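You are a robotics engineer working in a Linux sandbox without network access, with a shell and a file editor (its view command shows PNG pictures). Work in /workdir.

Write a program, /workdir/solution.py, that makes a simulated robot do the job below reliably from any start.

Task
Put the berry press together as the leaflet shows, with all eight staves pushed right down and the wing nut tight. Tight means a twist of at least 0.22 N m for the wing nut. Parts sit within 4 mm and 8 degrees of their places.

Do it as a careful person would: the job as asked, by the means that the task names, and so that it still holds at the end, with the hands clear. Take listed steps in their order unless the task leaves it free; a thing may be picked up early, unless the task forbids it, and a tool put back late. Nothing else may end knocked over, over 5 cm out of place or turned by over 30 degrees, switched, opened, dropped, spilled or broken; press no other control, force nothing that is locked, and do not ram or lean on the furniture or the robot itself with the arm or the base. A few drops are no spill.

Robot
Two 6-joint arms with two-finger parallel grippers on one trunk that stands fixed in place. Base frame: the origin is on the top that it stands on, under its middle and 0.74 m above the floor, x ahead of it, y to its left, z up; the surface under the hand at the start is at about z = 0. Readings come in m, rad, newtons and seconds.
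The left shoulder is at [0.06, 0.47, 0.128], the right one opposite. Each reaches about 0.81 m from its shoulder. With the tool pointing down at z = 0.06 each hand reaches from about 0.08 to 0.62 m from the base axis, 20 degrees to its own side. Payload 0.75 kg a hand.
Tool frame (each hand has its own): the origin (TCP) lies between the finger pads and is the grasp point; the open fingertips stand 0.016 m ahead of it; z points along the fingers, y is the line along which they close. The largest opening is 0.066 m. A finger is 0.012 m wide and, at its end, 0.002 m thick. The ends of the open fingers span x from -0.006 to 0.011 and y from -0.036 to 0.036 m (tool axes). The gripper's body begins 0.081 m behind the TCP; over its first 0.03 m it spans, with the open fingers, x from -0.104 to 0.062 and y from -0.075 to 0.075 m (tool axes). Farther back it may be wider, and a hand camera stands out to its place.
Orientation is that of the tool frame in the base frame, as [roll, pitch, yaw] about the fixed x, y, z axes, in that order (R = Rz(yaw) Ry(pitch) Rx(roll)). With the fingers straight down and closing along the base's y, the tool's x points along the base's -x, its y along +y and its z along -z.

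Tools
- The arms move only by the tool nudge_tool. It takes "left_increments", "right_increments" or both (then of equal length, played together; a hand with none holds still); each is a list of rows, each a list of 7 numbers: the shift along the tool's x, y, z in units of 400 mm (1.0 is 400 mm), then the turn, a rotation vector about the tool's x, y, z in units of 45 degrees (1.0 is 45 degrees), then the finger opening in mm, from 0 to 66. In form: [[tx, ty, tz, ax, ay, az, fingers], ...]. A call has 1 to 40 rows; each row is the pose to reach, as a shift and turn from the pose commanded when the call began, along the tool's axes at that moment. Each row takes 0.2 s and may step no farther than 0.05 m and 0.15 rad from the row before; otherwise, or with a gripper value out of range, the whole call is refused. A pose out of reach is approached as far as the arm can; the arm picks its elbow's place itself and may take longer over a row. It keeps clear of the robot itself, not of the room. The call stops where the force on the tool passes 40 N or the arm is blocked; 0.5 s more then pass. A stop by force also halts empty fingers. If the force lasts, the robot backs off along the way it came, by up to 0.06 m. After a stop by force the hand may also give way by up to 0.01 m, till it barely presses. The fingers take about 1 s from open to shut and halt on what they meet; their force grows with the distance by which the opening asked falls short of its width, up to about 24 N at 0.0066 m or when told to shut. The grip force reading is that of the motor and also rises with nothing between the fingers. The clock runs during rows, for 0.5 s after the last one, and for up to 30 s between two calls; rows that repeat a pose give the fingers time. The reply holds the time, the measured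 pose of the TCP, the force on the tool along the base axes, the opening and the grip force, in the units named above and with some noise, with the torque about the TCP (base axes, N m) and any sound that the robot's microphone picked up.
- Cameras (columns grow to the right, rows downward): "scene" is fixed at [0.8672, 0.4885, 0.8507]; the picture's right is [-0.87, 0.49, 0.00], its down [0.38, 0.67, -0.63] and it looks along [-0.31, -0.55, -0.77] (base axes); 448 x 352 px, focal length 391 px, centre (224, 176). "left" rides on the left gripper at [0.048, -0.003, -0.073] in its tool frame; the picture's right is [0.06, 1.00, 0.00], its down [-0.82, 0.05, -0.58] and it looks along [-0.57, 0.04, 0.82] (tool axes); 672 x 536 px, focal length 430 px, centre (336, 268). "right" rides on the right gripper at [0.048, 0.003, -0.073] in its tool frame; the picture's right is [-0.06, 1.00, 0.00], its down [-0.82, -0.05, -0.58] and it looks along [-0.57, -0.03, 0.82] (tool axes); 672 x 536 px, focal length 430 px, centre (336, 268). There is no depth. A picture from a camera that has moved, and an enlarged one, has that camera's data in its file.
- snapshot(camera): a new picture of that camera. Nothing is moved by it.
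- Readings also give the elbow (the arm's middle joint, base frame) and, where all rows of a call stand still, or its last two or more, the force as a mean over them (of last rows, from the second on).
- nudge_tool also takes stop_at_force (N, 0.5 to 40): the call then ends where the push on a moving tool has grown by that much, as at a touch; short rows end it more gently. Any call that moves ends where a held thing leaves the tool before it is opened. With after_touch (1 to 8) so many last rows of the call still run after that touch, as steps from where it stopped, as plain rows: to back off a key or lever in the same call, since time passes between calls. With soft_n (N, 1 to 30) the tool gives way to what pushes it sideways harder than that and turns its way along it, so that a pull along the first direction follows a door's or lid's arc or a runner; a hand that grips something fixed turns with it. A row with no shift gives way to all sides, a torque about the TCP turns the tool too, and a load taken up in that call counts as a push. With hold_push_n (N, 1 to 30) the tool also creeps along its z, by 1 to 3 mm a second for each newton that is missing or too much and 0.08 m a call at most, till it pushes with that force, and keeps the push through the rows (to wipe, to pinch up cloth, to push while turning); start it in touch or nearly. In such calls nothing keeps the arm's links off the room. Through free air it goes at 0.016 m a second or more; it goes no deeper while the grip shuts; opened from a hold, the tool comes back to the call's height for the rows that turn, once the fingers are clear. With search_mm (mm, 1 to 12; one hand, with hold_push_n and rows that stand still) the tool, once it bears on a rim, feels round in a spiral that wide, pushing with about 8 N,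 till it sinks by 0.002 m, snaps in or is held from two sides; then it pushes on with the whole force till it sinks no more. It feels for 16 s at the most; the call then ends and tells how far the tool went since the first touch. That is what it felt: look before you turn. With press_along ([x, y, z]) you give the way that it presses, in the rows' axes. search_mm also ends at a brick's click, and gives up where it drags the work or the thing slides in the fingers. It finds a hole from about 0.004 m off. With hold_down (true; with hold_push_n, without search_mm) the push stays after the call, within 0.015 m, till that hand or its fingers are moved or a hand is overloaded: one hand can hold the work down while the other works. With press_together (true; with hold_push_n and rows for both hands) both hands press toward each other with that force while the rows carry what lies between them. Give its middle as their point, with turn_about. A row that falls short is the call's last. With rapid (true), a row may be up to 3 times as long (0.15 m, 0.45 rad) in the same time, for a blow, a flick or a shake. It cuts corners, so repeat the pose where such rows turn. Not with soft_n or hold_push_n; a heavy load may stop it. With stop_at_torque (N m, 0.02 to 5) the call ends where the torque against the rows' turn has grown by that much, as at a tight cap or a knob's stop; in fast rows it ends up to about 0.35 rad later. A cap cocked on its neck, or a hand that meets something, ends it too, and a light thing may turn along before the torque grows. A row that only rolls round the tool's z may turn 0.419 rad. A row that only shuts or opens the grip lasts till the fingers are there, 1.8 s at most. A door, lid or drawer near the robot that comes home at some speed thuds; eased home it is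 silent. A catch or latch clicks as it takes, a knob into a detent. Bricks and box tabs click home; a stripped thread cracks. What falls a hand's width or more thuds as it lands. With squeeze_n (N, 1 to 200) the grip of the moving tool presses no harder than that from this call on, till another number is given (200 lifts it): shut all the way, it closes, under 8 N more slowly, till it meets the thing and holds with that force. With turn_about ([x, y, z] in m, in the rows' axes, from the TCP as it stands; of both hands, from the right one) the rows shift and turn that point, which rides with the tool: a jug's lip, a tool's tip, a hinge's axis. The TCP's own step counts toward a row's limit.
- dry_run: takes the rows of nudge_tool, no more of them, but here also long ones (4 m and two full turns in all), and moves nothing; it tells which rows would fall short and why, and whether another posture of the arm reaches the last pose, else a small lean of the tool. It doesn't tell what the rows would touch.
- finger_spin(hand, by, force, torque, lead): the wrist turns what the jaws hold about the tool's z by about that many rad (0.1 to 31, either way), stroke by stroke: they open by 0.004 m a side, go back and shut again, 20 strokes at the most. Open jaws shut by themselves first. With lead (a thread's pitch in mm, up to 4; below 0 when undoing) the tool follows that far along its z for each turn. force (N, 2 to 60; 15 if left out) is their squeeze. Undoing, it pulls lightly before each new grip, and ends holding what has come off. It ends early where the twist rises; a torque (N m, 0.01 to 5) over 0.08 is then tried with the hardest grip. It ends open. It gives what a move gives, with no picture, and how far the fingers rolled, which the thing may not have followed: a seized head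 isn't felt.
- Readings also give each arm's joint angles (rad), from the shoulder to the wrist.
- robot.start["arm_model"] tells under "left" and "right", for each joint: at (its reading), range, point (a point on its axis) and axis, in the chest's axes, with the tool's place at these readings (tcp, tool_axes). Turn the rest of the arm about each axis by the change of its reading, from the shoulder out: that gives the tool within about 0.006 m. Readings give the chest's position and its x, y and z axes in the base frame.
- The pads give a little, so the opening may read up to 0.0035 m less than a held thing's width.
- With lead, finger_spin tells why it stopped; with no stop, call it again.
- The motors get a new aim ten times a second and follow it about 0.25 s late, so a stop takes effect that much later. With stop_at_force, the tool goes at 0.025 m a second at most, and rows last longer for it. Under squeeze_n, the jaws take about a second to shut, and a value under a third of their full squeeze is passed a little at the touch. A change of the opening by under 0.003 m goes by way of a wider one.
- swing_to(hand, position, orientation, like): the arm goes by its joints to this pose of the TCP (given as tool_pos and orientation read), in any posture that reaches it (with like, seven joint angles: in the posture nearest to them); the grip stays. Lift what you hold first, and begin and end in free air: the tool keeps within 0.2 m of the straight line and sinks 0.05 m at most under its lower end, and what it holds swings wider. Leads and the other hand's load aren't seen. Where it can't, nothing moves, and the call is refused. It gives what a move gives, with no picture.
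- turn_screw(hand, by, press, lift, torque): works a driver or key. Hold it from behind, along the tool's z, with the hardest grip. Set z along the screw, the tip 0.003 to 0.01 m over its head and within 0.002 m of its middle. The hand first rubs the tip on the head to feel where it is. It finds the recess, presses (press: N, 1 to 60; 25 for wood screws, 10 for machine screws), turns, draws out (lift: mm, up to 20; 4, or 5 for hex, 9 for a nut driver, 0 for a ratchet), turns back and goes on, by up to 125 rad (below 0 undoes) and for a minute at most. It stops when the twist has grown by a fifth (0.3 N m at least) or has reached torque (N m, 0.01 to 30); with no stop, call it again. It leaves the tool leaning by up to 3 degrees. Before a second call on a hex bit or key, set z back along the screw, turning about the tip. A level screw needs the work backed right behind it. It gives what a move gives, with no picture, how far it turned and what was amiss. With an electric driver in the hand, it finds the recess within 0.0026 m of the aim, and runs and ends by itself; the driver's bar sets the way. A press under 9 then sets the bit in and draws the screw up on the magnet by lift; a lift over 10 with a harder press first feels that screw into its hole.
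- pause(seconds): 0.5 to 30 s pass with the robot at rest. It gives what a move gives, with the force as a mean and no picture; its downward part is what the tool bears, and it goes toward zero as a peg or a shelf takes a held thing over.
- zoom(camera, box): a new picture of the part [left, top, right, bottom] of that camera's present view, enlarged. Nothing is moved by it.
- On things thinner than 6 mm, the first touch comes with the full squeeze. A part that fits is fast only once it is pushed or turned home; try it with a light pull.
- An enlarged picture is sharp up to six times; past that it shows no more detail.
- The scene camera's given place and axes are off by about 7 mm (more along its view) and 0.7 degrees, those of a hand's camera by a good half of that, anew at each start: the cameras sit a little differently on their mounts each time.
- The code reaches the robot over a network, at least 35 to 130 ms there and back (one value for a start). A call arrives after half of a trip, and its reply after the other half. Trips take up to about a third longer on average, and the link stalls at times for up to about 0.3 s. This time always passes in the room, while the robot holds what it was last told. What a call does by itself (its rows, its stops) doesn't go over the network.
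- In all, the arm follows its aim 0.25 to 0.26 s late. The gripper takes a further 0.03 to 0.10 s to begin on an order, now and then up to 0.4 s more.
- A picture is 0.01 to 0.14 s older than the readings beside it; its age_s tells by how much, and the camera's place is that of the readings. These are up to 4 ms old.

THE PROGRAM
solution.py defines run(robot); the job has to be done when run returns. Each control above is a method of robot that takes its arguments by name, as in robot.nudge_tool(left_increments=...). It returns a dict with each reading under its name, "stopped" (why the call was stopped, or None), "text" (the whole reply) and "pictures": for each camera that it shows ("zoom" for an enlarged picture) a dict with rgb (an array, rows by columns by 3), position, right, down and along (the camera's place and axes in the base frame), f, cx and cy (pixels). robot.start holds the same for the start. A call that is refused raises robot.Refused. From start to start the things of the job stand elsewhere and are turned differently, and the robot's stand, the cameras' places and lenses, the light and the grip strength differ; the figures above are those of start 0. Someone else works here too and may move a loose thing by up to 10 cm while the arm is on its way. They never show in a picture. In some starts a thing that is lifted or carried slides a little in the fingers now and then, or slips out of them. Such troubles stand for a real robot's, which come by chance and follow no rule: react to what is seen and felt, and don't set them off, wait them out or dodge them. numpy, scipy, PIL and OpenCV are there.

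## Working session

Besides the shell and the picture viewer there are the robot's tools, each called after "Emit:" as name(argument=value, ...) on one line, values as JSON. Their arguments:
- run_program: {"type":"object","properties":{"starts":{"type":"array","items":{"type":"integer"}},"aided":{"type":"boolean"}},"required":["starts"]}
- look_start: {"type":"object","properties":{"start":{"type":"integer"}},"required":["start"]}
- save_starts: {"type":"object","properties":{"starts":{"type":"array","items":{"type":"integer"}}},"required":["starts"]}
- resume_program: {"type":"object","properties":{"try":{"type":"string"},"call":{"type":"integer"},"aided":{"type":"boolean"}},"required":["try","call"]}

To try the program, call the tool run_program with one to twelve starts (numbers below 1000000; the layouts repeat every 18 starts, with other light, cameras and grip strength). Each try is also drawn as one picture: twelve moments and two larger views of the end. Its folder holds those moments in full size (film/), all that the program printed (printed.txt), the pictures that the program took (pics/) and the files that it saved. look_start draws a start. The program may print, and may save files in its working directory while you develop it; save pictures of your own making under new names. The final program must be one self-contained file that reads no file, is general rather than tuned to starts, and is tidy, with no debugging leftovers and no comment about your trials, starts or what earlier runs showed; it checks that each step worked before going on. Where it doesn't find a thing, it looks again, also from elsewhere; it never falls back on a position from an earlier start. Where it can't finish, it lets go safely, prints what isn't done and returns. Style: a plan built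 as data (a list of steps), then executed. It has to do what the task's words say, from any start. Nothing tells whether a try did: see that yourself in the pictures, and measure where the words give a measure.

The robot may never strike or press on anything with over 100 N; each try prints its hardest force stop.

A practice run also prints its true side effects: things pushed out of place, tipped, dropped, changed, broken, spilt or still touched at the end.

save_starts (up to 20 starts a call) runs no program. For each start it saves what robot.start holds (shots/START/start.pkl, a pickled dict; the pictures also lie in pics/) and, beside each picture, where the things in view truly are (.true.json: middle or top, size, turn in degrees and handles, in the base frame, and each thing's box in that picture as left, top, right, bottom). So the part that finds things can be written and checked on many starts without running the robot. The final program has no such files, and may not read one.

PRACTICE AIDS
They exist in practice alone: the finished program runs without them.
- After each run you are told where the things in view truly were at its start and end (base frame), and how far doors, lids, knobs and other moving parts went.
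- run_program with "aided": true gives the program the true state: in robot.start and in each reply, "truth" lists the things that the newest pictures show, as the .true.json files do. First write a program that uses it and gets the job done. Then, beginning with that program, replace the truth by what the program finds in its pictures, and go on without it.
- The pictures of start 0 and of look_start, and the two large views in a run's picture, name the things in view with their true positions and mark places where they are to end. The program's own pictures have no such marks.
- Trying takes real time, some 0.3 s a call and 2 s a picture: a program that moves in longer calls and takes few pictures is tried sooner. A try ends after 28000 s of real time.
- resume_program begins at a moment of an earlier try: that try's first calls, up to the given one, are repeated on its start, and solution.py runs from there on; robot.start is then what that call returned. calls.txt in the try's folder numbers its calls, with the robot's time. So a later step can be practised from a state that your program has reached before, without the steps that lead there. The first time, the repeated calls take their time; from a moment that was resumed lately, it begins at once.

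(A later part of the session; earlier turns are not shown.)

```bash
cd /workdir; ls; ls src; wc -l src/*.py; cat my/build.sh
```

```text
my
pics
runs
shots
solution.py
src
src_bak20
src_bak24
src_bak25
src_bak26
src_bak27
src_bak28
start0
a_geometry.py
b_shapes.py
c_parts.py
d_vision.py
e_belief.py
f_finding.py
g_arm.py
h_world.py
i_grasps.py
j_handling.py
k_assembly.py
l_plan.py
   134 src/a_geometry.py
   119 src/b_shapes.py
   220 src/c_parts.py
   237 src/d_vision.py
    95 src/e_belief.py
   208 src/f_finding.py
   302 src/g_arm.py
   260 src/h_world.py
   206 src/i_grasps.py
   250 src/j_handling.py
   791 src/k_assembly.py
    50 src/l_plan.py
  2872 total
#!/bin/bash
cd /workdir; cat src/*.py > solution.py
if [ "$1" != final ]; then cat my/tail.py >> solution.py; echo "$1" > my/conf.json; fi
OMP_NUM_THREADS=1 python3 -c "exec(open('solution.py').read())"
```

```bash
cd /workdir; my/build.sh '{}'; cd my; OMP_NUM_THREADS=1 timeout 560 python3 mock.py 13 > /tmp/mock13.txt 2>&1; wc /tmp/mock13.txt; tail -30 /tmp/mock13.txt | cut -c1-200
```

```text
  13  339 2013 /tmp/mock13.txt
  start 30 held/nut at [0.71 0.25 0.08] goal 27 palm/leaflet at [ 0.24 -0.19  0.06] [ 0.4  0.9  0.8 -0.3  0.8 -2.6] [ 1.4  0.9  0.8 -0.5  0.9 -2.3]
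   0.1 ['30 held/nut at [0.71 0.25 0.08]', '-31 upper/leaflet at [ 0.47 -0.06  0.16]', '-1 palm/leaflet at [ 0.23 -0.18  0.16]']
   0.27 ['30 held/nut at [0.71 0.25 0.08]', '19 upper/leaflet at [0.5  0.09 0.34]', '-12 palm/leaflet at [ 0.23 -0.16  0.17]']
  start 30 held/nut at [0.71 0.25 0.08] goal 27 palm/leaflet at [ 0.24 -0.19  0.06] [ 0.4  0.9  0.8 -0.3  0.8 -2.6] [ 1.4  0.9  0.8 -0.5  0.9 -2.3]
   0.1 ['30 held/nut at [0.71 0.25 0.08]', '-31 upper/leaflet at [ 0.47 -0.06  0.16]', '-1 palm/leaflet at [ 0.23 -0.18  0.16]']
   0.27 ['30 held/nut at [0.71 0.25 0.08]', '19 upper/leaflet at [0.5  0.09 0.34]', '-12 palm/leaflet at [ 0.23 -0.16  0.17]']
  start 30 f/arm at [0.66 0.28 0.08] goal 10 palm/leaflet at [ 0.3  -0.17  0.06] [ 0.1  0.9  1.   1.   1.2 -1.6] [ 1.4  1.   0.7 -0.7  1.   1.1]
   0.1 ['30 f/arm at [0.66 0.28 0.08]', '-37 upper/leaflet at [ 0.4  -0.1   0.13]', '-6 palm/leaflet at [ 0.3  -0.17  0.14]']
   0.27 ['30 f/arm at [0.66 0.28 0.08]', '10 upper/leaflet at [0.44 0.03 0.29]', '-4 palm/leaflet at [ 0.29 -0.15  0.18]']
  start 30 f/arm at [0.66 0.28 0.08] goal 10 palm/leaflet at [ 0.3  -0.17  0.06] [ 0.1  0.9  1.   1.   1.2 -1.6] [ 1.4  1.   0.7 -0.7  1.   1.1]
   0.1 ['30 f/arm at [0.66 0.28 0.08]', '-37 upper/leaflet at [ 0.4  -0.1   0.13]', '-6 palm/leaflet at [ 0.3  -0.17  0.14]']
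   0.27 ['30 f/arm at [0.66 0.28 0.08]', '10 upper/leaflet at [0.44 0.03 0.29]', '-4 palm/leaflet at [ 0.29 -0.15  0.18]']
13 40s 279 calls 2697 rows R:cage(t8 s0) ->0.31,-0.25 R:block(t0 s0) ->0.40,-0.43 SITE [ 0.47 -0.24] R:cage(t0 s0) R:tube(t30 s30) ->0.60,-0.49 R:tube(t0 s0) R:plate(t1 s15) R:block(t0 s0) R:block(t15
```

```bash
cd /workdir; tail -1 /tmp/mock13.txt; cat my/mock.py | head -150
```

```text
13 40s 279 calls 2697 rows R:cage(t8 s0) ->0.31,-0.25 R:block(t0 s0) ->0.40,-0.43 SITE [ 0.47 -0.24] R:cage(t0 s0) R:tube(t30 s30) ->0.60,-0.49 R:tube(t0 s0) R:plate(t1 s15) R:block(t0 s0) R:block(t15 s15) L:collar(t38 s38) ->0.23,-0.19 [the left arm finds no free way] ->0.46,0.03 R:collar(t22 s22) L:nut(t56 s56) ->0.30,-0.18 [the left arm finds no free way] ->0.47,0.00 R:nut(t15 s15) ->0.28,-0.19 R:nut(t0 s0) OK
from vis import *
import traceback
cams=pickle.load(open('cams.pkl','rb'))
NAME={PAN:'press pan',CAGE:'stave cage',STAVE:'oak stave',TUBE:'drain tube',PLATE:'pressing plate',BLOCK:'pressing block',COLLAR:'thrust collar',NUT:'wing nut'}
class Mock:
    class Refused(Exception): pass
    def __init__(s,d): s.start=d; s.calls=0; s.rows=0
def mcall(a,control,**k):
    a.robot.calls+=1; rows=k.get(a.name+'_increments',[]); a.robot.rows+=len(rows)
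    a.q=a.goal.copy() if np.abs(a.command-a.goal).max()<.1 else a.command.copy(); a.width=a.opening if a.opening>0 else (a.hold.width if a.held else a.expect)
    return dict(stopped=None,text='')
Arm.call=mcall
Arm.snapshot=lambda a:None
World.rematch=lambda *a:False
World.look=lambda *a,**k:None
World.see=lambda *a,**k:True
Assembly.see_press=lambda *a,**k:True
def msearch(w,things):
    for t in things: t.found=True
Handling.search=msearch
_so=Handling.shut_on
def so(w,arm,thing,spot): arm.expect=spot.width; return _so(w,arm,thing,spot)
Handling.shut_on=so
Assembly.is_seated=lambda w,s:s.thing is not None
Assembly.start_thread=lambda *a:True
LOG=[]
_pick=Handling.pick
def pk(w,arm,thing,g):
    if thing.kind is not STAVE or g.cost>.3: LOG.append('%s:%s(t%.0f s%.0f)'%(arm.name[0].upper(),thing.kind.name.split()[-1],angle_between((thing.pose@g.tool)[:3,2],-EZ)/DEG,slant(thing.kind,g.held)/DEG))
    return _pick(w,arm,thing,g)
Handling.pick=pk
_pd=Handling.put_down
def pd(w,arm,goal): LOG.append('->%.2f,%.2f'%tuple(goal[:2,3])); return _pd(w,arm,goal)
Handling.put_down=pd
_rk=Assembly.push
def rk(w,t):
    p=t.position; _rk(w,t); LOG.append('RAKE %s %s'%(t.kind.name,(t.position-p).round(2)))
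Assembly.push=rk
_ho=Assembly.hand_over
def ho(w):
    t=w.helper.held; r=_ho(w)
    if t.kind is not STAVE: LOG.append('HAND %s %s s%.0f'%(r,t.position.round(2),slant(t.kind,inv(t.local))/DEG))
    return r
Assembly.hand_over=ho
def make(st):
    d=pickle.load(open(f'/workdir/shots/{st}/start.pkl','rb')); job=Assembly(Mock(d)); F=cams[st][1]; T=truths(st)
    job.find_board(); job.find_leaflet(); b=job.board.pose; board=pose([*apply(F,[.0557,-.2465,0])[:2],0],F)
    job.leaflet=board@inv(b)@job.leaflet; job.board.put(board,np.zeros((6,6)))
    
    det=pickle.load(open(f'/tmp/det{st}.pkl','rb'))
    for kind in KIT:
        for thing,t in zip(job.all(kind),T[NAME[kind]]):
            c=np.array(t['centre'])
            if kind is PAN: P=pan_pose(t)
            elif kind is STAVE: P=pose([*c[:2],.0195],board@X_UP)
            else:
                m=[m for m in det if m[1]==kind.name and norm(m[2][:3,3]-c)<.025]
                R=max(m,key=lambda m:m[0])[2] if m else np.eye(4) if kind is not PLATE else turn(EX,.26)
                P=pose(c-R[:3,:3]@kind.shape.middle,R)
            thing.put(P,spread_of(1*MM,2*DEG)); thing.found=thing.seen=True; job.ground(thing)
    for a in job.arms: a.expect=.0118
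    return job
def why(w,arm,goal):
    def gaps(q):
        B=arm.bodies(q,max(arm.width,arm.opening)); N=['f','f','palm','upper','fore']
        if arm.held: B.append((arm.held.shape,B[2][1]@arm.held.local)); N.append('held')
        O=[(t.kind.name.split()[-1],[t.body]) for t in w.things if t is not arm.held]+[('leaflet',[(LEAFLET,w.leaflet)])]+[('arm',a.bodies()) for a in w.arms if a is not arm]
        g=min((Obstacles(b,w.board.pose).gap([x]),n,m) for m,b in O for n,x in zip(N,B)); return '%.0f %s/%s at %s'%(g[0]*1e3,*g[1:],arm.pose_at(q)[:3,3].round(2)),g[0]
    print('  start',gaps(arm.q)[0],'goal',gaps(goal)[0],arm.q.round(1),goal.round(1))
    for h in (.1,.27):
        C=[arm.q,arm.raised(arm.q,h),arm.raised(goal,h),goal]
        print('  ',h,[min((gaps(q) for q in np.linspace(a,b,6)),key=lambda g:g[1])[0] for a,b in itertools.pairwise(C)])
_route=Handling.route
def rt(w,arm,goal):
    r=_route(w,arm,goal)
    if r is None: why(w,arm,goal)
    return r
Handling.route=rt
if __name__=='__main__':
  for st in map(int,sys.argv[1:]):
    LOG.clear(); t0=time.time(); job=make(st)
    try:
        for a in job.arms: job.rest(a)
        for step in make_plan()[1:]:
            if 'tight' in step.name or 'hands' in step.name: continue
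            for n in range(3):
                try:
                    step.do(job,*step.arguments)
                    if step.arguments or job.pan_is_near(): break
                    LOG.append('towed to %s'%job.pan.position.round(2))
                except Trouble as e:
                    if n==2: raise
                    LOG.append('[%s]'%e)
            if not step.arguments: job.pan_is_near(); LOG.append('SITE %s'%job.site[:2].round(2))
        LOG.append('OK')
    except Trouble as e: LOG.append('FAIL %s: %s %s'%(step.name,e,[f.name for f in traceback.extract_tb(e.__traceback__)][1:]))
    print(st,'%.0fs %d calls %d rows'%(time.time()-t0,job.robot.calls,job.robot.rows),' '.join(LOG),flush=True)
import vis
class _P(pickle.Pickler):
    def persistent_id(s,o):
        if isinstance(o,Mock): return ('robot',)
        if isinstance(o,(Kind,Shape)):
            for n,v in vars(vis).items():
                if v is o: return ('g',n)
                if isinstance(v,Kind) and v.shape is o: return ('shape',n)
        if isinstance(o,type) and vars(vis).get(o.__name__) is o: return ('g',o.__name__)
```

```bash
cd /workdir; cat src/j_handling.py src/i_grasps.py
```

```text
# ---------------------------------------------------------------- moving things about

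HOVER = 25 * MM
LIFTS = [(height, True) for height in (0, 0.05, 0.1, 0.17, 0.27)] + [(0.14, False), (0.28, False)]


class Handling(World):
    """Carrying, picking, putting down and searching, with either arm."""

    def clearance(self, arm, q, obstacles, opening=None):
        bodies = arm.bodies(q, max(arm.width, arm.opening) if opening is None else opening)
        if arm.held:
            bodies.append((arm.held.shape, bodies[2][1] @ arm.held.local))
        return min(obstacles.gap(bodies), obstacles.height(bodies))

    def route(self, arm, goal):
        """Goals that lead the arm to other joint angles, over whatever is in between; None if there is no way."""
        obstacles = self.obstacles(arm, arm.held)
        ends = [(self.clearance(arm, q, obstacles), arm.pose_at(q)) for q in (arm.q, goal)]

        def is_free(q, growth, ample):
            away = [step_between(T, arm.pose_at(q)) for _, T in ends]
            need = min(gap - 2.5 * MM + growth * (norm(s[:3]) + 0.1 * norm(s[3:])) for (gap, _), s in zip(ends, away))
            return self.clearance(arm, q, obstacles) >= min(need, ample)

        @functools.cache
        def is_open(a, b, room):
            return a == b or all(is_free(q, *room) for q in arm.sweep(np.array(a), np.array(b), 0.02))

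        lifts = sorted(itertools.product(LIFTS, LIFTS), key=lambda pair: sum(height + (not straight) for height, straight in pair))
        for room, (first, last) in itertools.product(((0.08, 22 * MM), (0.01, 10 * MM)), lifts):
            corners = [tuple(q) for q in (arm.q, arm.raised(arm.q, *first), arm.raised(goal, *last), goal)]
            if all(is_open(*corners[k:k + 2], room) for k in (0, 2, 1)):
                legs = [np.array(leg) for leg in itertools.pairwise(corners) if leg[0] != leg[1]]
                return [q for a, b in legs for q in arm.sweep(a, b, 0.03 if arm.held else 0.042)]
        return None

    def other(self, arm):
        return self.arms[arm is self.arms[0]]

    def travel(self, arm, T, direction=-EZ, insist=True):
        """Takes the tool to T by a free way, arriving along a direction; the other hand, if empty, may have to give way."""
        arm.regain_step()
        arrival = arm.run_up(T, direction)
        way = self.route(arm, arrival[0])
        if way is None and insist and not self.other(arm).held:
            self.rest(self.other(arm), insist=False)
            way = self.route(arm, arrival[0])
        if way is None:
            arm.balks.append(T[:3, 3])
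            raise Trouble(f"the {arm.name} arm finds no free way")
        arm.follow(way + arrival[1:])

    def rest(self, arm, insist=True):
        """Folds the arm away at its own side of the table."""
        T = pose(arm.shoulder + [0.25, 0.03 * arm.side, 0.15], DOWN)
        if norm(arm.position - T[:3, 3]) > 0.04:
            self.travel(arm, T, insist=insist)

    def make_way(self, arm):
        self.rest(self.other(arm))

    def withdraw(self, arm, *offsets):
        """Moves the tool off in a straight line, by the first of the offsets that is within reach."""
        for offset in offsets:
            if arm.joints_for(moved(arm.pose_at(arm.goal), offset)) is not None:
                goals = arm.onward(offset, 12 * MM)
                arm.follow(goals + goals[-1:], free=False)
                return
        arm.follow(arm.sweep(arm.goal, arm.raised(arm.goal, 0.05), 0.015), free=False)

    # ---- looking for things

    def survey_poses(self, arm, place):
        """Poses from which the hand's camera looks down at a place, the steepest first."""
        heading = heading_of(place - arm.shoulder)
        for distance, pitch in itertools.product((0.3, 0.38), np.arange(-15, 36, 10) * DEG):
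            axes = turn(EZ, heading) @ turn(EY, -pitch) @ pose(axes=DOWN)
            sight = arm.mount[:3, 3] + distance * np.array([-np.sin(17 * DEG), 0, np.cos(17 * DEG)])
            T = pose(place - axes[:3, :3] @ sight, axes)
            q = arm.joints_for(T, 0.1)
            if q is not None and self.clearance(arm, q, self.obstacles(arm, arm.held)) > 25 * MM:
                yield T

    def inspect(self, arm, place, without=(), landmarks=3):
        """Brings the hand's camera over a place and takes a picture; None if it cannot get there."""
        T = next(self.survey_poses(arm, place), None)
        if T is None:
            return None
        self.travel(arm, T)
        return self.look(arm, without, landmarks)

    def nearest_arm(self, place):
        return min(self.arms, key=lambda arm: norm(arm.shoulder - place) + 9 * bool(arm.held))

    def glance(self, things):
        """Looks with the scene camera for lost things near where they last were."""
        for thing in things:
            if thing.seen and not thing.found:
                self.discover(self.zoom(thing.position, 0.3), self.scene, self.cells(thing.position, 0.11), [thing])

    def search(self, things):
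        """Looks for things that are not found, farther and farther afield and from more sides."""
        def missing():
            return [thing for thing in things if not thing.found]

        self.glance(things)
        if missing():
            for arm in self.arms:
                self.rest(arm)
            self.discover(self.mosaic(self.cells()), self.scene, self.cells(), missing())
        grid = apply(self.board.pose, [[x, y, 0] for y in (0.27, -0.33, -0.02) for x in (-0.1, 0.08)])
        kin = [t.position for t in self.things if t.found and t.parent is None and any(t.kind is m.kind for m in missing())]
        likely = [t.position for t in missing() if t.seen] + ([np.mean(kin, 0)] if kin else [])
        offsets = np.array([[0, 0, 0], [0.04, 0.08, 0], [-0.04, -0.08, 0]])
        near = [(0, place + offset) for offset in offsets for place in likely]
        afield = [(leniency, place + offset) for leniency, offset in zip((0, 0, 0.1), offsets) for place in grid]
        for leniency, place in near + afield + [(0.1, place) for place in likely]:
            if not missing():
                return
            arm = self.nearest_arm(place)
            self.make_way(arm)
            view = self.inspect(arm, place * [1, 1, 0])
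            if view:
                self.discover(view, arm.camera, self.cells(place, 0.2), missing(), leniency)
        if missing():
            raise Trouble(f"the {missing()[0].kind.name} is not to be found")

    def sight(self, arm, thing, shifted=2 * MM):
        """Learns with the hand's camera just where a loose thing is; False if it is not where it was."""
        view = self.look(arm, [thing])
        lost = [t for t in self.things if not t.found and t.parent is None and norm((t.position - thing.position)[:2]) < 0.15]
        self.discover(view, arm.camera, self.cells(thing.position, 0.06), lost)
        thing.loosen(spread_of(np.array([shifted, shifted, 0.5 * MM]), np.array([1, 1, 3]) * DEG))
        is_seen, ray = self.see(view, arm.camera, thing, 0.5), self.scene.position - thing.position
        flat = self.fallen_flat(thing.kind, thing.pose)
        lies = [flat] + [moved(thing.pose, rise * MM) for rise in (6 * ray / ray[2], 12 * ray / ray[2], 8 * EZ)]
        if thing.kind is not PAN and self.rematch(view, arm.camera, thing, lies, spread_of(4 * MM, np.array([8, 8, 4]) * DEG)):
            is_seen, thing.propped = True, bool(thing.position[2] > flat[2, 3] + 2.5 * MM)
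        if is_seen:
            self.ground(thing)
            return True
        thing.found = False
        self.mirages[thing.kind].append(thing.pose)
        self.discover(view, arm.camera, self.cells(thing.position, 0.11), [thing])
        return False

    def take_stock(self):
        """Looks whether the loose things still lie where they did, and finds anew those that plainly do not."""
        things = [t for t in self.things if t.found and t.parent is None and t.kind is not PAN]
        view = self.mosaic([t.position for t in things]) if things else None
        for thing in things:
            match = self.match(view, self.scene, thing, [thing.body], self.bodies([thing]), spread_of(1.5 * MM, 2 * DEG))
            thing.found = match.count <= 50 or match.score >= 0.3
        self.glance([t for t in self.things if t.parent is None and t.kind is not PAN])

    # ---- holding things

    def shut_on(self, arm, thing, spot):
        """Shuts the fingers on a thing, which comes to lie square and midway between them."""
        T, opening = thing.pose, arm.opening
        arm.set_opening(0)
        if not -4.5 * MM < arm.width - spot.width < 2.5 * MM:
            width = arm.width
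            arm.set_opening(opening)
            self.withdraw(arm, -STAND_OFF * arm.pose[:3, 2])
            thing.loosen(spread_of(np.array([4, 4, 1]) * MM, np.array([2, 2, 8]) * DEG))
            thing.found = thing.parent is not None
            raise Trouble(f"the fingers missed the {thing.kind.name}, shutting to {width / MM:.0f} mm")
        tool, centre, across = arm.pose, apply(T, spot.centre), T[:3, :3] @ spot.across
        y = tool[:3, 1]
        squared = pose(centre - y * (y @ (centre - tool[:3, 3])), aligning(across * np.sign(across @ y), y)) @ pose(-centre)
        thing.put(squared @ T, spread_of(np.array([1.5, 0.6, 1.5]) * MM, np.array([1.5, 3, 1.5]) * DEG, tool), arm)
        arm.held, arm.hold, arm.source, thing.propped = thing, spot, None, False

    def see_held(self, view, arm, swing=2 * DEG):
        """Learns how the held thing lies in the fingers, where it may have slid or swung; False if it is not made out."""
        thing, tool = arm.held, arm.pose
        pivot = pose(apply(thing.pose, arm.hold.centre))
        about = carry(pivot[:3, 3], thing.position)

        def slip(size, angle):
            return size ** 2 * about @ spread_of(np.array([1, 0.2, 1]) * MM, np.array([0.2, 1, 0.2]) * angle, tool) @ about.T

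        thing.loosen(slip(0.2, swing))
        is_seen = self.see(view, arm.camera, thing, 0.3 if thing.kind is NUT else 0.42, (slip(1.5, swing), slip(6, 2 * DEG)))
        swung = [pivot @ turn(tool[:3, 1], angle * DEG) @ inv(pivot) @ thing.pose for angle in (-45, -30, -15, 15, 30, 45)]
        if self.rematch(view, arm.camera, thing, swung, spread_of(np.array([4, 1, 4]) * MM, np.array([1.5, 6, 1.5]) * DEG, tool)):
            raise Trouble(f"the {thing.kind.name} has swung round in the fingers")
        return is_seen

    def let_go(self, arm, wider, parent=None):
        thing, arm.held = arm.held, None
        thing.attach(parent)
        arm.set_opening(arm.hold.width + wider)

    def close_in(self, arm, T):
        """Moves the open fingers in along their length, to T."""
        near, back, trim = T @ shift(z=-0.45 * STAND_OFF), T @ shift(z=-6 * MM), arm.trim.copy()
        arm.follow(arm.line(arm.pose_at(arm.goal), near, 12 * MM) + arm.line(near, T, 6 * MM) + [arm.must_reach(T)])
        if (T[:3, 3] - arm.position) @ T[:3, 2] < 7.5 * MM and norm(arm.position - T[:3, 3]) > 2 * MM:
            arm.follow(arm.line(T, back) + arm.line(back, T, 2.5 * MM))
        if norm(arm.position - T[:3, 3]) > 7 * MM:
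            arm.trim = trim
            arm.balks.append(T[:3, 3])
            self.withdraw(arm, -STAND_OFF * T[:3, 2])
            raise Trouble(f"the {arm.name} fingers did not get to their place")

    def pick(self, arm, thing, grasp):
        arm.opening = grasp.opening
        planned = thing.pose @ grasp.tool
        self.travel(arm, planned @ shift(z=-STAND_OFF), planned[:3, 2])
        if not self.sight(arm, thing):
            arm.balks.append(planned[:3, 3])
            raise Trouble(f"the {thing.kind.name} is not where it was")
        grasp = free_grasp(arm, thing, replace(grasp, pinch=replace(grasp.pinch, give=4 * MM)), self.obstacles(arm, thing), -1 * MM)
        if grasp is None or norm(step_between(thing.pose @ grasp.tool @ shift(z=-STAND_OFF), arm.pose)[:3]) > 25 * MM:
            raise Trouble(f"the {thing.kind.name} lies otherwise than it seemed")
        self.close_in(arm, thing.pose @ grasp.tool)
        self.shut_on(arm, thing, grasp.pinch)
        arm.source = arm.pose
        self.withdraw(arm, 45 * MM * EZ, 30 * MM * (EZ - arm.pose[:3, 2]))

    def put_down(self, arm, goal):
        """Sets the held thing on the table with the pose goal, which may be tilted so that it falls flat."""
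        thing = arm.held
        self.travel(arm, moved(goal @ inv(thing.local), HOVER * EZ))
        self.see_held(self.look(arm), arm)
        T = goal @ inv(thing.local)
        obstacles, opening = self.obstacles(arm, thing), arm.hold.width + 14 * MM
        T = moved(T, -EZ * min(obstacles.height([(thing.shape, moved(goal, 0.03 * EZ))]) - 0.029,
                               obstacles.height(hand_bodies(moved(T, 0.03 * EZ), opening)) - 0.03))
        arm.follow(arm.line(arm.pose_at(arm.goal), T, 6 * MM) + [arm.must_reach(T)], free=False)
        self.let_go(arm, 14 * MM)
        thing.left_at.append(thing.position)
        self.withdraw(arm, -STAND_OFF * T[:3, 2], STAND_OFF * EZ)
        flat = self.fallen_flat(thing.kind, thing.pose)
        doubt = 2 * MM + norm(rotvec(inv(flat) @ thing.pose)) * thing.shape.radius / 3
        thing.put(flat, spread_of(np.array([doubt, doubt, 0.5 * MM]), np.array([1, 1, 5]) * DEG))
        self.sight(arm, thing)

    def fallen_flat(self, kind, T):
        """Where a thing that is let go at T comes to lie, tipping over its lowest edge."""
        up = max((sign * T[:3, :3] @ kind.rests[0][2, :3] for sign in (1, -1)), key=lambda v: v[2])
        fall, corners = aligning(up if up[2] > 0.5 else unit(EZ - up[2] * up), EZ), apply(T, kind.shape.corners)
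        foot = corners[corners[:, 2] < corners[:, 2].min() + 2 * MM].mean(0)
        place, flat = foot + fall @ (T[:3, 3] - foot), fall @ T[:3, :3]
        return pose([*place[:2], self.level(place) + kind.height(flat)], flat)


# ---------------------------------------------------------------- ways to take hold of things

STAND_OFF = 55 * MM
STEEPEST = 61 * DEG
TIP_HEIGHT = 1.8 * MM


@dataclass
class Pinch:
    centre: np.ndarray        # where the pads meet the thing, in its frame
    across: np.ndarray        # the line along which they close
    width: float
    depth: float              # how far the fingertips go past the centre
    give: float               # how much higher they may stay, to keep off the table
    skews: tuple = (0,)       # turns against its faces that the squeeze will put right
    cost: float = 0.0
    pad: float = PAD_MIDDLE

    def directions(self):
        """The ways in which the fingers may point."""
        first = EY if abs(self.across[2]) > 0.5 else EZ
        return np.outer(np.cos(PITCHES), first) + np.outer(np.sin(PITCHES), cross(self.across, first))


def pinch(centre, across, width, depth, give, **more):
    return Pinch(np.array(centre, float) * MM, np.asarray(across, float), width * MM, depth * MM, give * MM, **more)


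RADII = np.c_[circle(1), np.zeros(24)]
PITCHES = (np.array([0, 7.5, 15, 22.5, 30, 34, 38, 45, 52, 56, 60, 67.5, 75, 82.5]) + np.c_[0:360:90].astype(float)).ravel() * DEG
SKEWS = tuple(np.array([0, 14, -14, 28, -28]) * DEG)
PINCHES = {
    CAGE: [spot for u in RADII[::3] if abs(u[0]) < 0.9
           for spot in (pinch(50.5 * u + 25 * EZ, u, 18.3, 3.5, 0), pinch(56 * u + 24.25 * EZ, EZ, 11.5, 4, 0))],
    STAVE: [pinch(z * EZ, across, width, 4, 4, skews=SKEWS[:3]) for z in (-20, 20) for across, width in ((EY, 28), (EX, 11))],
    TUBE: [pinch(z * EZ, u, 26, 6, 3, cost=abs(z) / 20) for z in (-21, -14, 14, 21) for u in RADII[:12]],
    PLATE: [pinch(10 * EZ, u, 32, 7, 2) for u in RADII[:12]],
    BLOCK: [pinch(x * EX, EY, 30, 5, 6, skews=SKEWS, cost=abs(x) / 30) for x in (0, -16, 16, -27, 27)]
    + [pinch((x, y, 0), EZ, 16, 4, 0, skews=SKEWS, cost=0.3) for x in (-16, 16) for y in (-7, 7)],
    COLLAR: [pinch((0, 0, 0), u, 34, 5, 5) for u in RADII[:12]] + [pinch(12 * u, EZ, 10, 4, 0, cost=1) for u in RADII[::2]],
    NUT: [pinch((0, 0, 1), u, 26, 7, 3, cost=abs(u[0]), pad=2 * MM) for u in RADII[4:9]],
}
STAVE_ENDS = {end: pinch(end * 33 * EZ, EX, 11, 7, 0) for end in (-1, 1)}
NUT_WINGS = [pinch((x, 0, 9), EY, 6.5, 5, 0) for x in (-21, 21)]
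NUT_BODY = pinch((0, 0, 3.5), EY, 26, 4.5, 0, pad=2 * MM)
SPINDLE = pinch(104 * EZ, EY, 11.8, 10, 0)
TOPPLES = {CAGE: 45 * DEG, BLOCK: 45 * DEG, COLLAR: 45 * DEG, STAVE: 45 * DEG, PLATE: 25 * DEG, TUBE: 8 * DEG, NUT: 10 * DEG}


@dataclass
class Grasp:
    pinch: Pinch
    tool: np.ndarray          # the tool's pose in the thing's frame as the fingers shut
    held: np.ndarray          # the same once they have squared it
    opening: float
    cost: float = 0.0


def tool_at(spot, z, y):
    """The tool's pose in a thing's frame for a pinch, pointing along z and closing along y."""
    x = cross(y, z)
    return pose(spot.centre + z * (spot.depth - FINGER_TIP) - x * spot.pad, np.c_[x, y, z])


def slant(kind, held):
    """How far a tool that holds a thing like this leans when the thing is the right way up."""
    return float(np.arccos(np.clip(abs(held[2, 2]) if kind.flips else -held[2, 2], -1, 1)))


def release_pose(kind, held):
    """How to turn a thing held like this before letting go: level, or so that it falls level; None if there is no way."""
    for way in kind.rests:
        rest = min((way @ like for like in kind.likes(24 if way[2, 2] < 0.5 else 1)), key=lambda R: R[2] @ held[:, 2])
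        z = (rest @ held)[:3, 2]
        tip = np.clip(angle_between(z, -EZ) - 45 * DEG, 0, TOPPLES.get(kind, 0))
        if angle_between(z, -EZ) - tip < 53 * DEG:
            return turn(unit(cross(z, -EZ)), tip) @ rest
    return None


def reachable_grasps(arm, thing):
    """Grasps from above that the arm can reach, the most natural first."""
    T, found = thing.pose, []
    up = T[2, :3]
    for spot in PINCHES[thing.kind]:
        if abs(spot.across @ up) > 0.6 or spot.centre @ up < -6 * MM:
            continue
        normal = unit(up - (up @ spot.across) * spot.across)
        for z, skewed, sign in itertools.product(spot.directions(), spot.skews, (1, -1)):
            if -z @ up < np.cos(STEEPEST):
                continue
            held = tool_at(spot, z, sign * spot.across)
            tool = pose(spot.centre, rot(normal * skewed)) @ pose(-spot.centre) @ held
            q = arm.joints_for(T @ tool, 0.03)
            if q is not None:
                lean = angle_between(z, -up) + (slant(thing.kind, held) if thing.kind is not STAVE else 0)
                cost = (spot.cost + lean + 2.5 * abs(skewed) + 1.5 * abs(spot.across @ up) + 0.03 * norm(q - arm.q)
                        + 3 * max(0, ELBOW_BEND + 0.5 - q[2]) + 0.3 * abs(q[3]) + 2 * max(0, abs(q[5]) - 2.7)
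                        + sum(0.7 * arm.balks_near(apply(T @ tool, -back * EZ), 12 * MM) for back in (0, STAND_OFF)))
                opening = spot.width / np.cos(skewed) + 14 * MM * abs(np.tan(skewed)) + 18 * MM
                found.append(Grasp(spot, tool, held, opening, cost))
    return sorted(found, key=lambda grasp: grasp.cost)


def free_grasp(arm, thing, grasp, obstacles, room):
    """The grasp, raised off the table as far as it must be, or None if the hand has no room for it."""
    T, lift, lack = thing.pose @ grasp.tool, 0.0, 1.0
    while lack > 0.2 * MM:
        lack = max(0, TIP_HEIGHT - obstacles.height(hand_bodies(T, grasp.opening) + hand_bodies(T, grasp.pinch.width)))
        T, lift = moved(T, lack * EZ), lift + lack
        if lift > grasp.pinch.give:
            return None
    own = apply(thing.pose, thing.shape.skin)
    for back in (0, 0.4 * STAND_OFF, STAND_OFF):
        q = arm.joints_for(T @ shift(z=-back))
        if q is None or obstacles.gap(arm.bodies(q, grasp.opening)) < room + 0.1 * back:
            return None
        if min(shape.distance(at, own) for shape, at in arm.bodies(q, grasp.opening)[:3]) < 2 * MM:
            return None
    rise = thing.pose[2, :3] * lift
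    return Grasp(grasp.pinch, moved(grasp.tool, rise), moved(grasp.held, rise), grasp.opening, grasp.cost)


def sample(ranked, most):
    """The first of a ranked list and some of the rest, about so many in all."""
    return ranked[:most // 2] + ranked[most // 2::max(1, 2 * len(ranked) // most - 1)]


def free_grasps(arm, thing, obstacles, suits, mosts=(120, 120, 900)):
    """Suitable grasps with ample room round the hand, then those with less; of each class so many are tried."""
    grasps = list(filter(suits, reachable_grasps(arm, thing)))
    for most, (room, narrower, higher) in zip(mosts, np.array([[7, 0, 0], [2.5, 7, 0], [1.5, 10, 2]]) * MM):
        for grasp in filter(suits, sample(grasps, most)):
            spot = replace(grasp.pinch, give=grasp.pinch.give + higher)
            free = free_grasp(arm, thing, replace(grasp, pinch=spot, opening=grasp.opening - narrower), obstacles, room)
            if free:
                yield free


def stretch(arm, kind, T):
    """About how far an arm has to reach out for the handiest pinch on a thing at T."""
    outward = unit((T[:3, 3] - arm.shoulder) * [1, 1, 0])

    def reach(spot):
        swing = max(0, np.arcsin(min(1, abs(T[:3, :3] @ spot.across @ outward))) - max(spot.skews) / 2)
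        return (apply(T, spot.centre) - arm.shoulder) @ outward + HAND * (1 - np.cos(swing))

    return min((reach(spot) for spot in PINCHES[kind] if abs(spot.across @ T[2, :3]) < 0.6), default=1.0)


def pushes(kind, T):
    """Strokes [(fingertip's path, thing's poses, slant)] that slide a thing at T along from its side."""
    skin = apply(T, kind.shape.skin) - T[:3, 3]
    sides = ConvexHull(skin[skin[:, 2] < skin[:, 2].min() + 12 * MM, :2]).equations
    for ray, slanted in itertools.product(circle(1, 36), np.array([0, 20, -20]) * DEG):
        side = min(sides, key=lambda side: side[:2] @ ray / side[2])
        lever, outward = np.r_[-ray * side[2] / (side[:2] @ ray), 0], np.r_[side[:2], 0]
        force = rot(slanted * EZ) @ -outward
        spin = cross(lever, force) / (0.55 * kind.shape.radius) ** 2
        pace = 4 * MM / norm(force + cross(spin, lever))
        step = pose(T[:3, 3] + pace * force, rot(pace * spin)) @ pose(-T[:3, 3])
        motions = [np.linalg.matrix_power(step, k) for k in range(15)]
        path = [T[:3, 3] + lever + 9 * MM * outward] + [apply(M, T[:3, 3] + lever) for M in motions]
        for count in (8, 11, 15):
            yield path[:count + 1], [M @ T for M in motions[:count]], slanted


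def ways_to_take(kind, held, width):
    """Pinches [(pinch, tool's pose in the thing's frame)] for taking a thing out of a hand that holds it like this."""
    if kind is STAVE:
        end = -int(np.sign(apply(held, FINGER_TIP * EZ)[2]))
        ways = [(STAVE_ENDS[end], -end * EZ)]
    else:
        ways = [(spot, z) for spot in (NUT_WINGS if kind is NUT else PINCHES[kind]) for z in spot.directions()
                if 65 * DEG < angle_between(z, held[:3, 2]) < 112 * DEG]

    def sweep(T, shut):
        return hand_bodies(T, shut) + hand_bodies(T, shut + 18 * MM) + hand_bodies(T @ shift(z=-20 * MM), shut + 18 * MM)

    giver, found = Obstacles(sweep(held, width), None), []
    for (spot, z), sign in itertools.product(ways, (1, -1)):
        taken = tool_at(spot, z, sign * spot.across)
        if kind is STAVE or release_pose(kind, taken) is not None:
            gap = giver.gap(sweep(taken, spot.width))
            if gap > 4 * MM:
                found.append((0.2 * spot.cost + 0.2 * slant(kind, taken) - 100 * min(gap, 14 * MM), spot, taken))
    return [way[1:] for way in sorted(found, key=lambda way: way[0])]


def best_goal(arm, held, opening, goals, rises, fits):
    """Of the poses [(cost, pose)] for a held thing, the easiest that fits and is in reach at each rise above it."""
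    options = []
    for cost, goal in goals:
        joints = []
        for rise in rises:
            joints.append(arm.joints_for(moved(goal @ held, rise * EZ), 0.06))
            if joints[-1] is None or abs(joints[-1][5] - joints[0][5]) > 1:
                break
        else:
            q = joints[0]
            options.append((cost + 0.05 * norm(q - arm.q) + 0.5 * abs(q[3]) + 2 * max(0, abs(q[5]) - 2.6)
                            + 2 * max(0, ELBOW_BEND + 0.6 - min(j[2] for j in joints)), goal, q))
    options.sort(key=lambda option: option[0])
    return next(((cost, goal) for cost, goal, q in options[:120] if fits(goal, arm.bodies(q, opening))), None)
```

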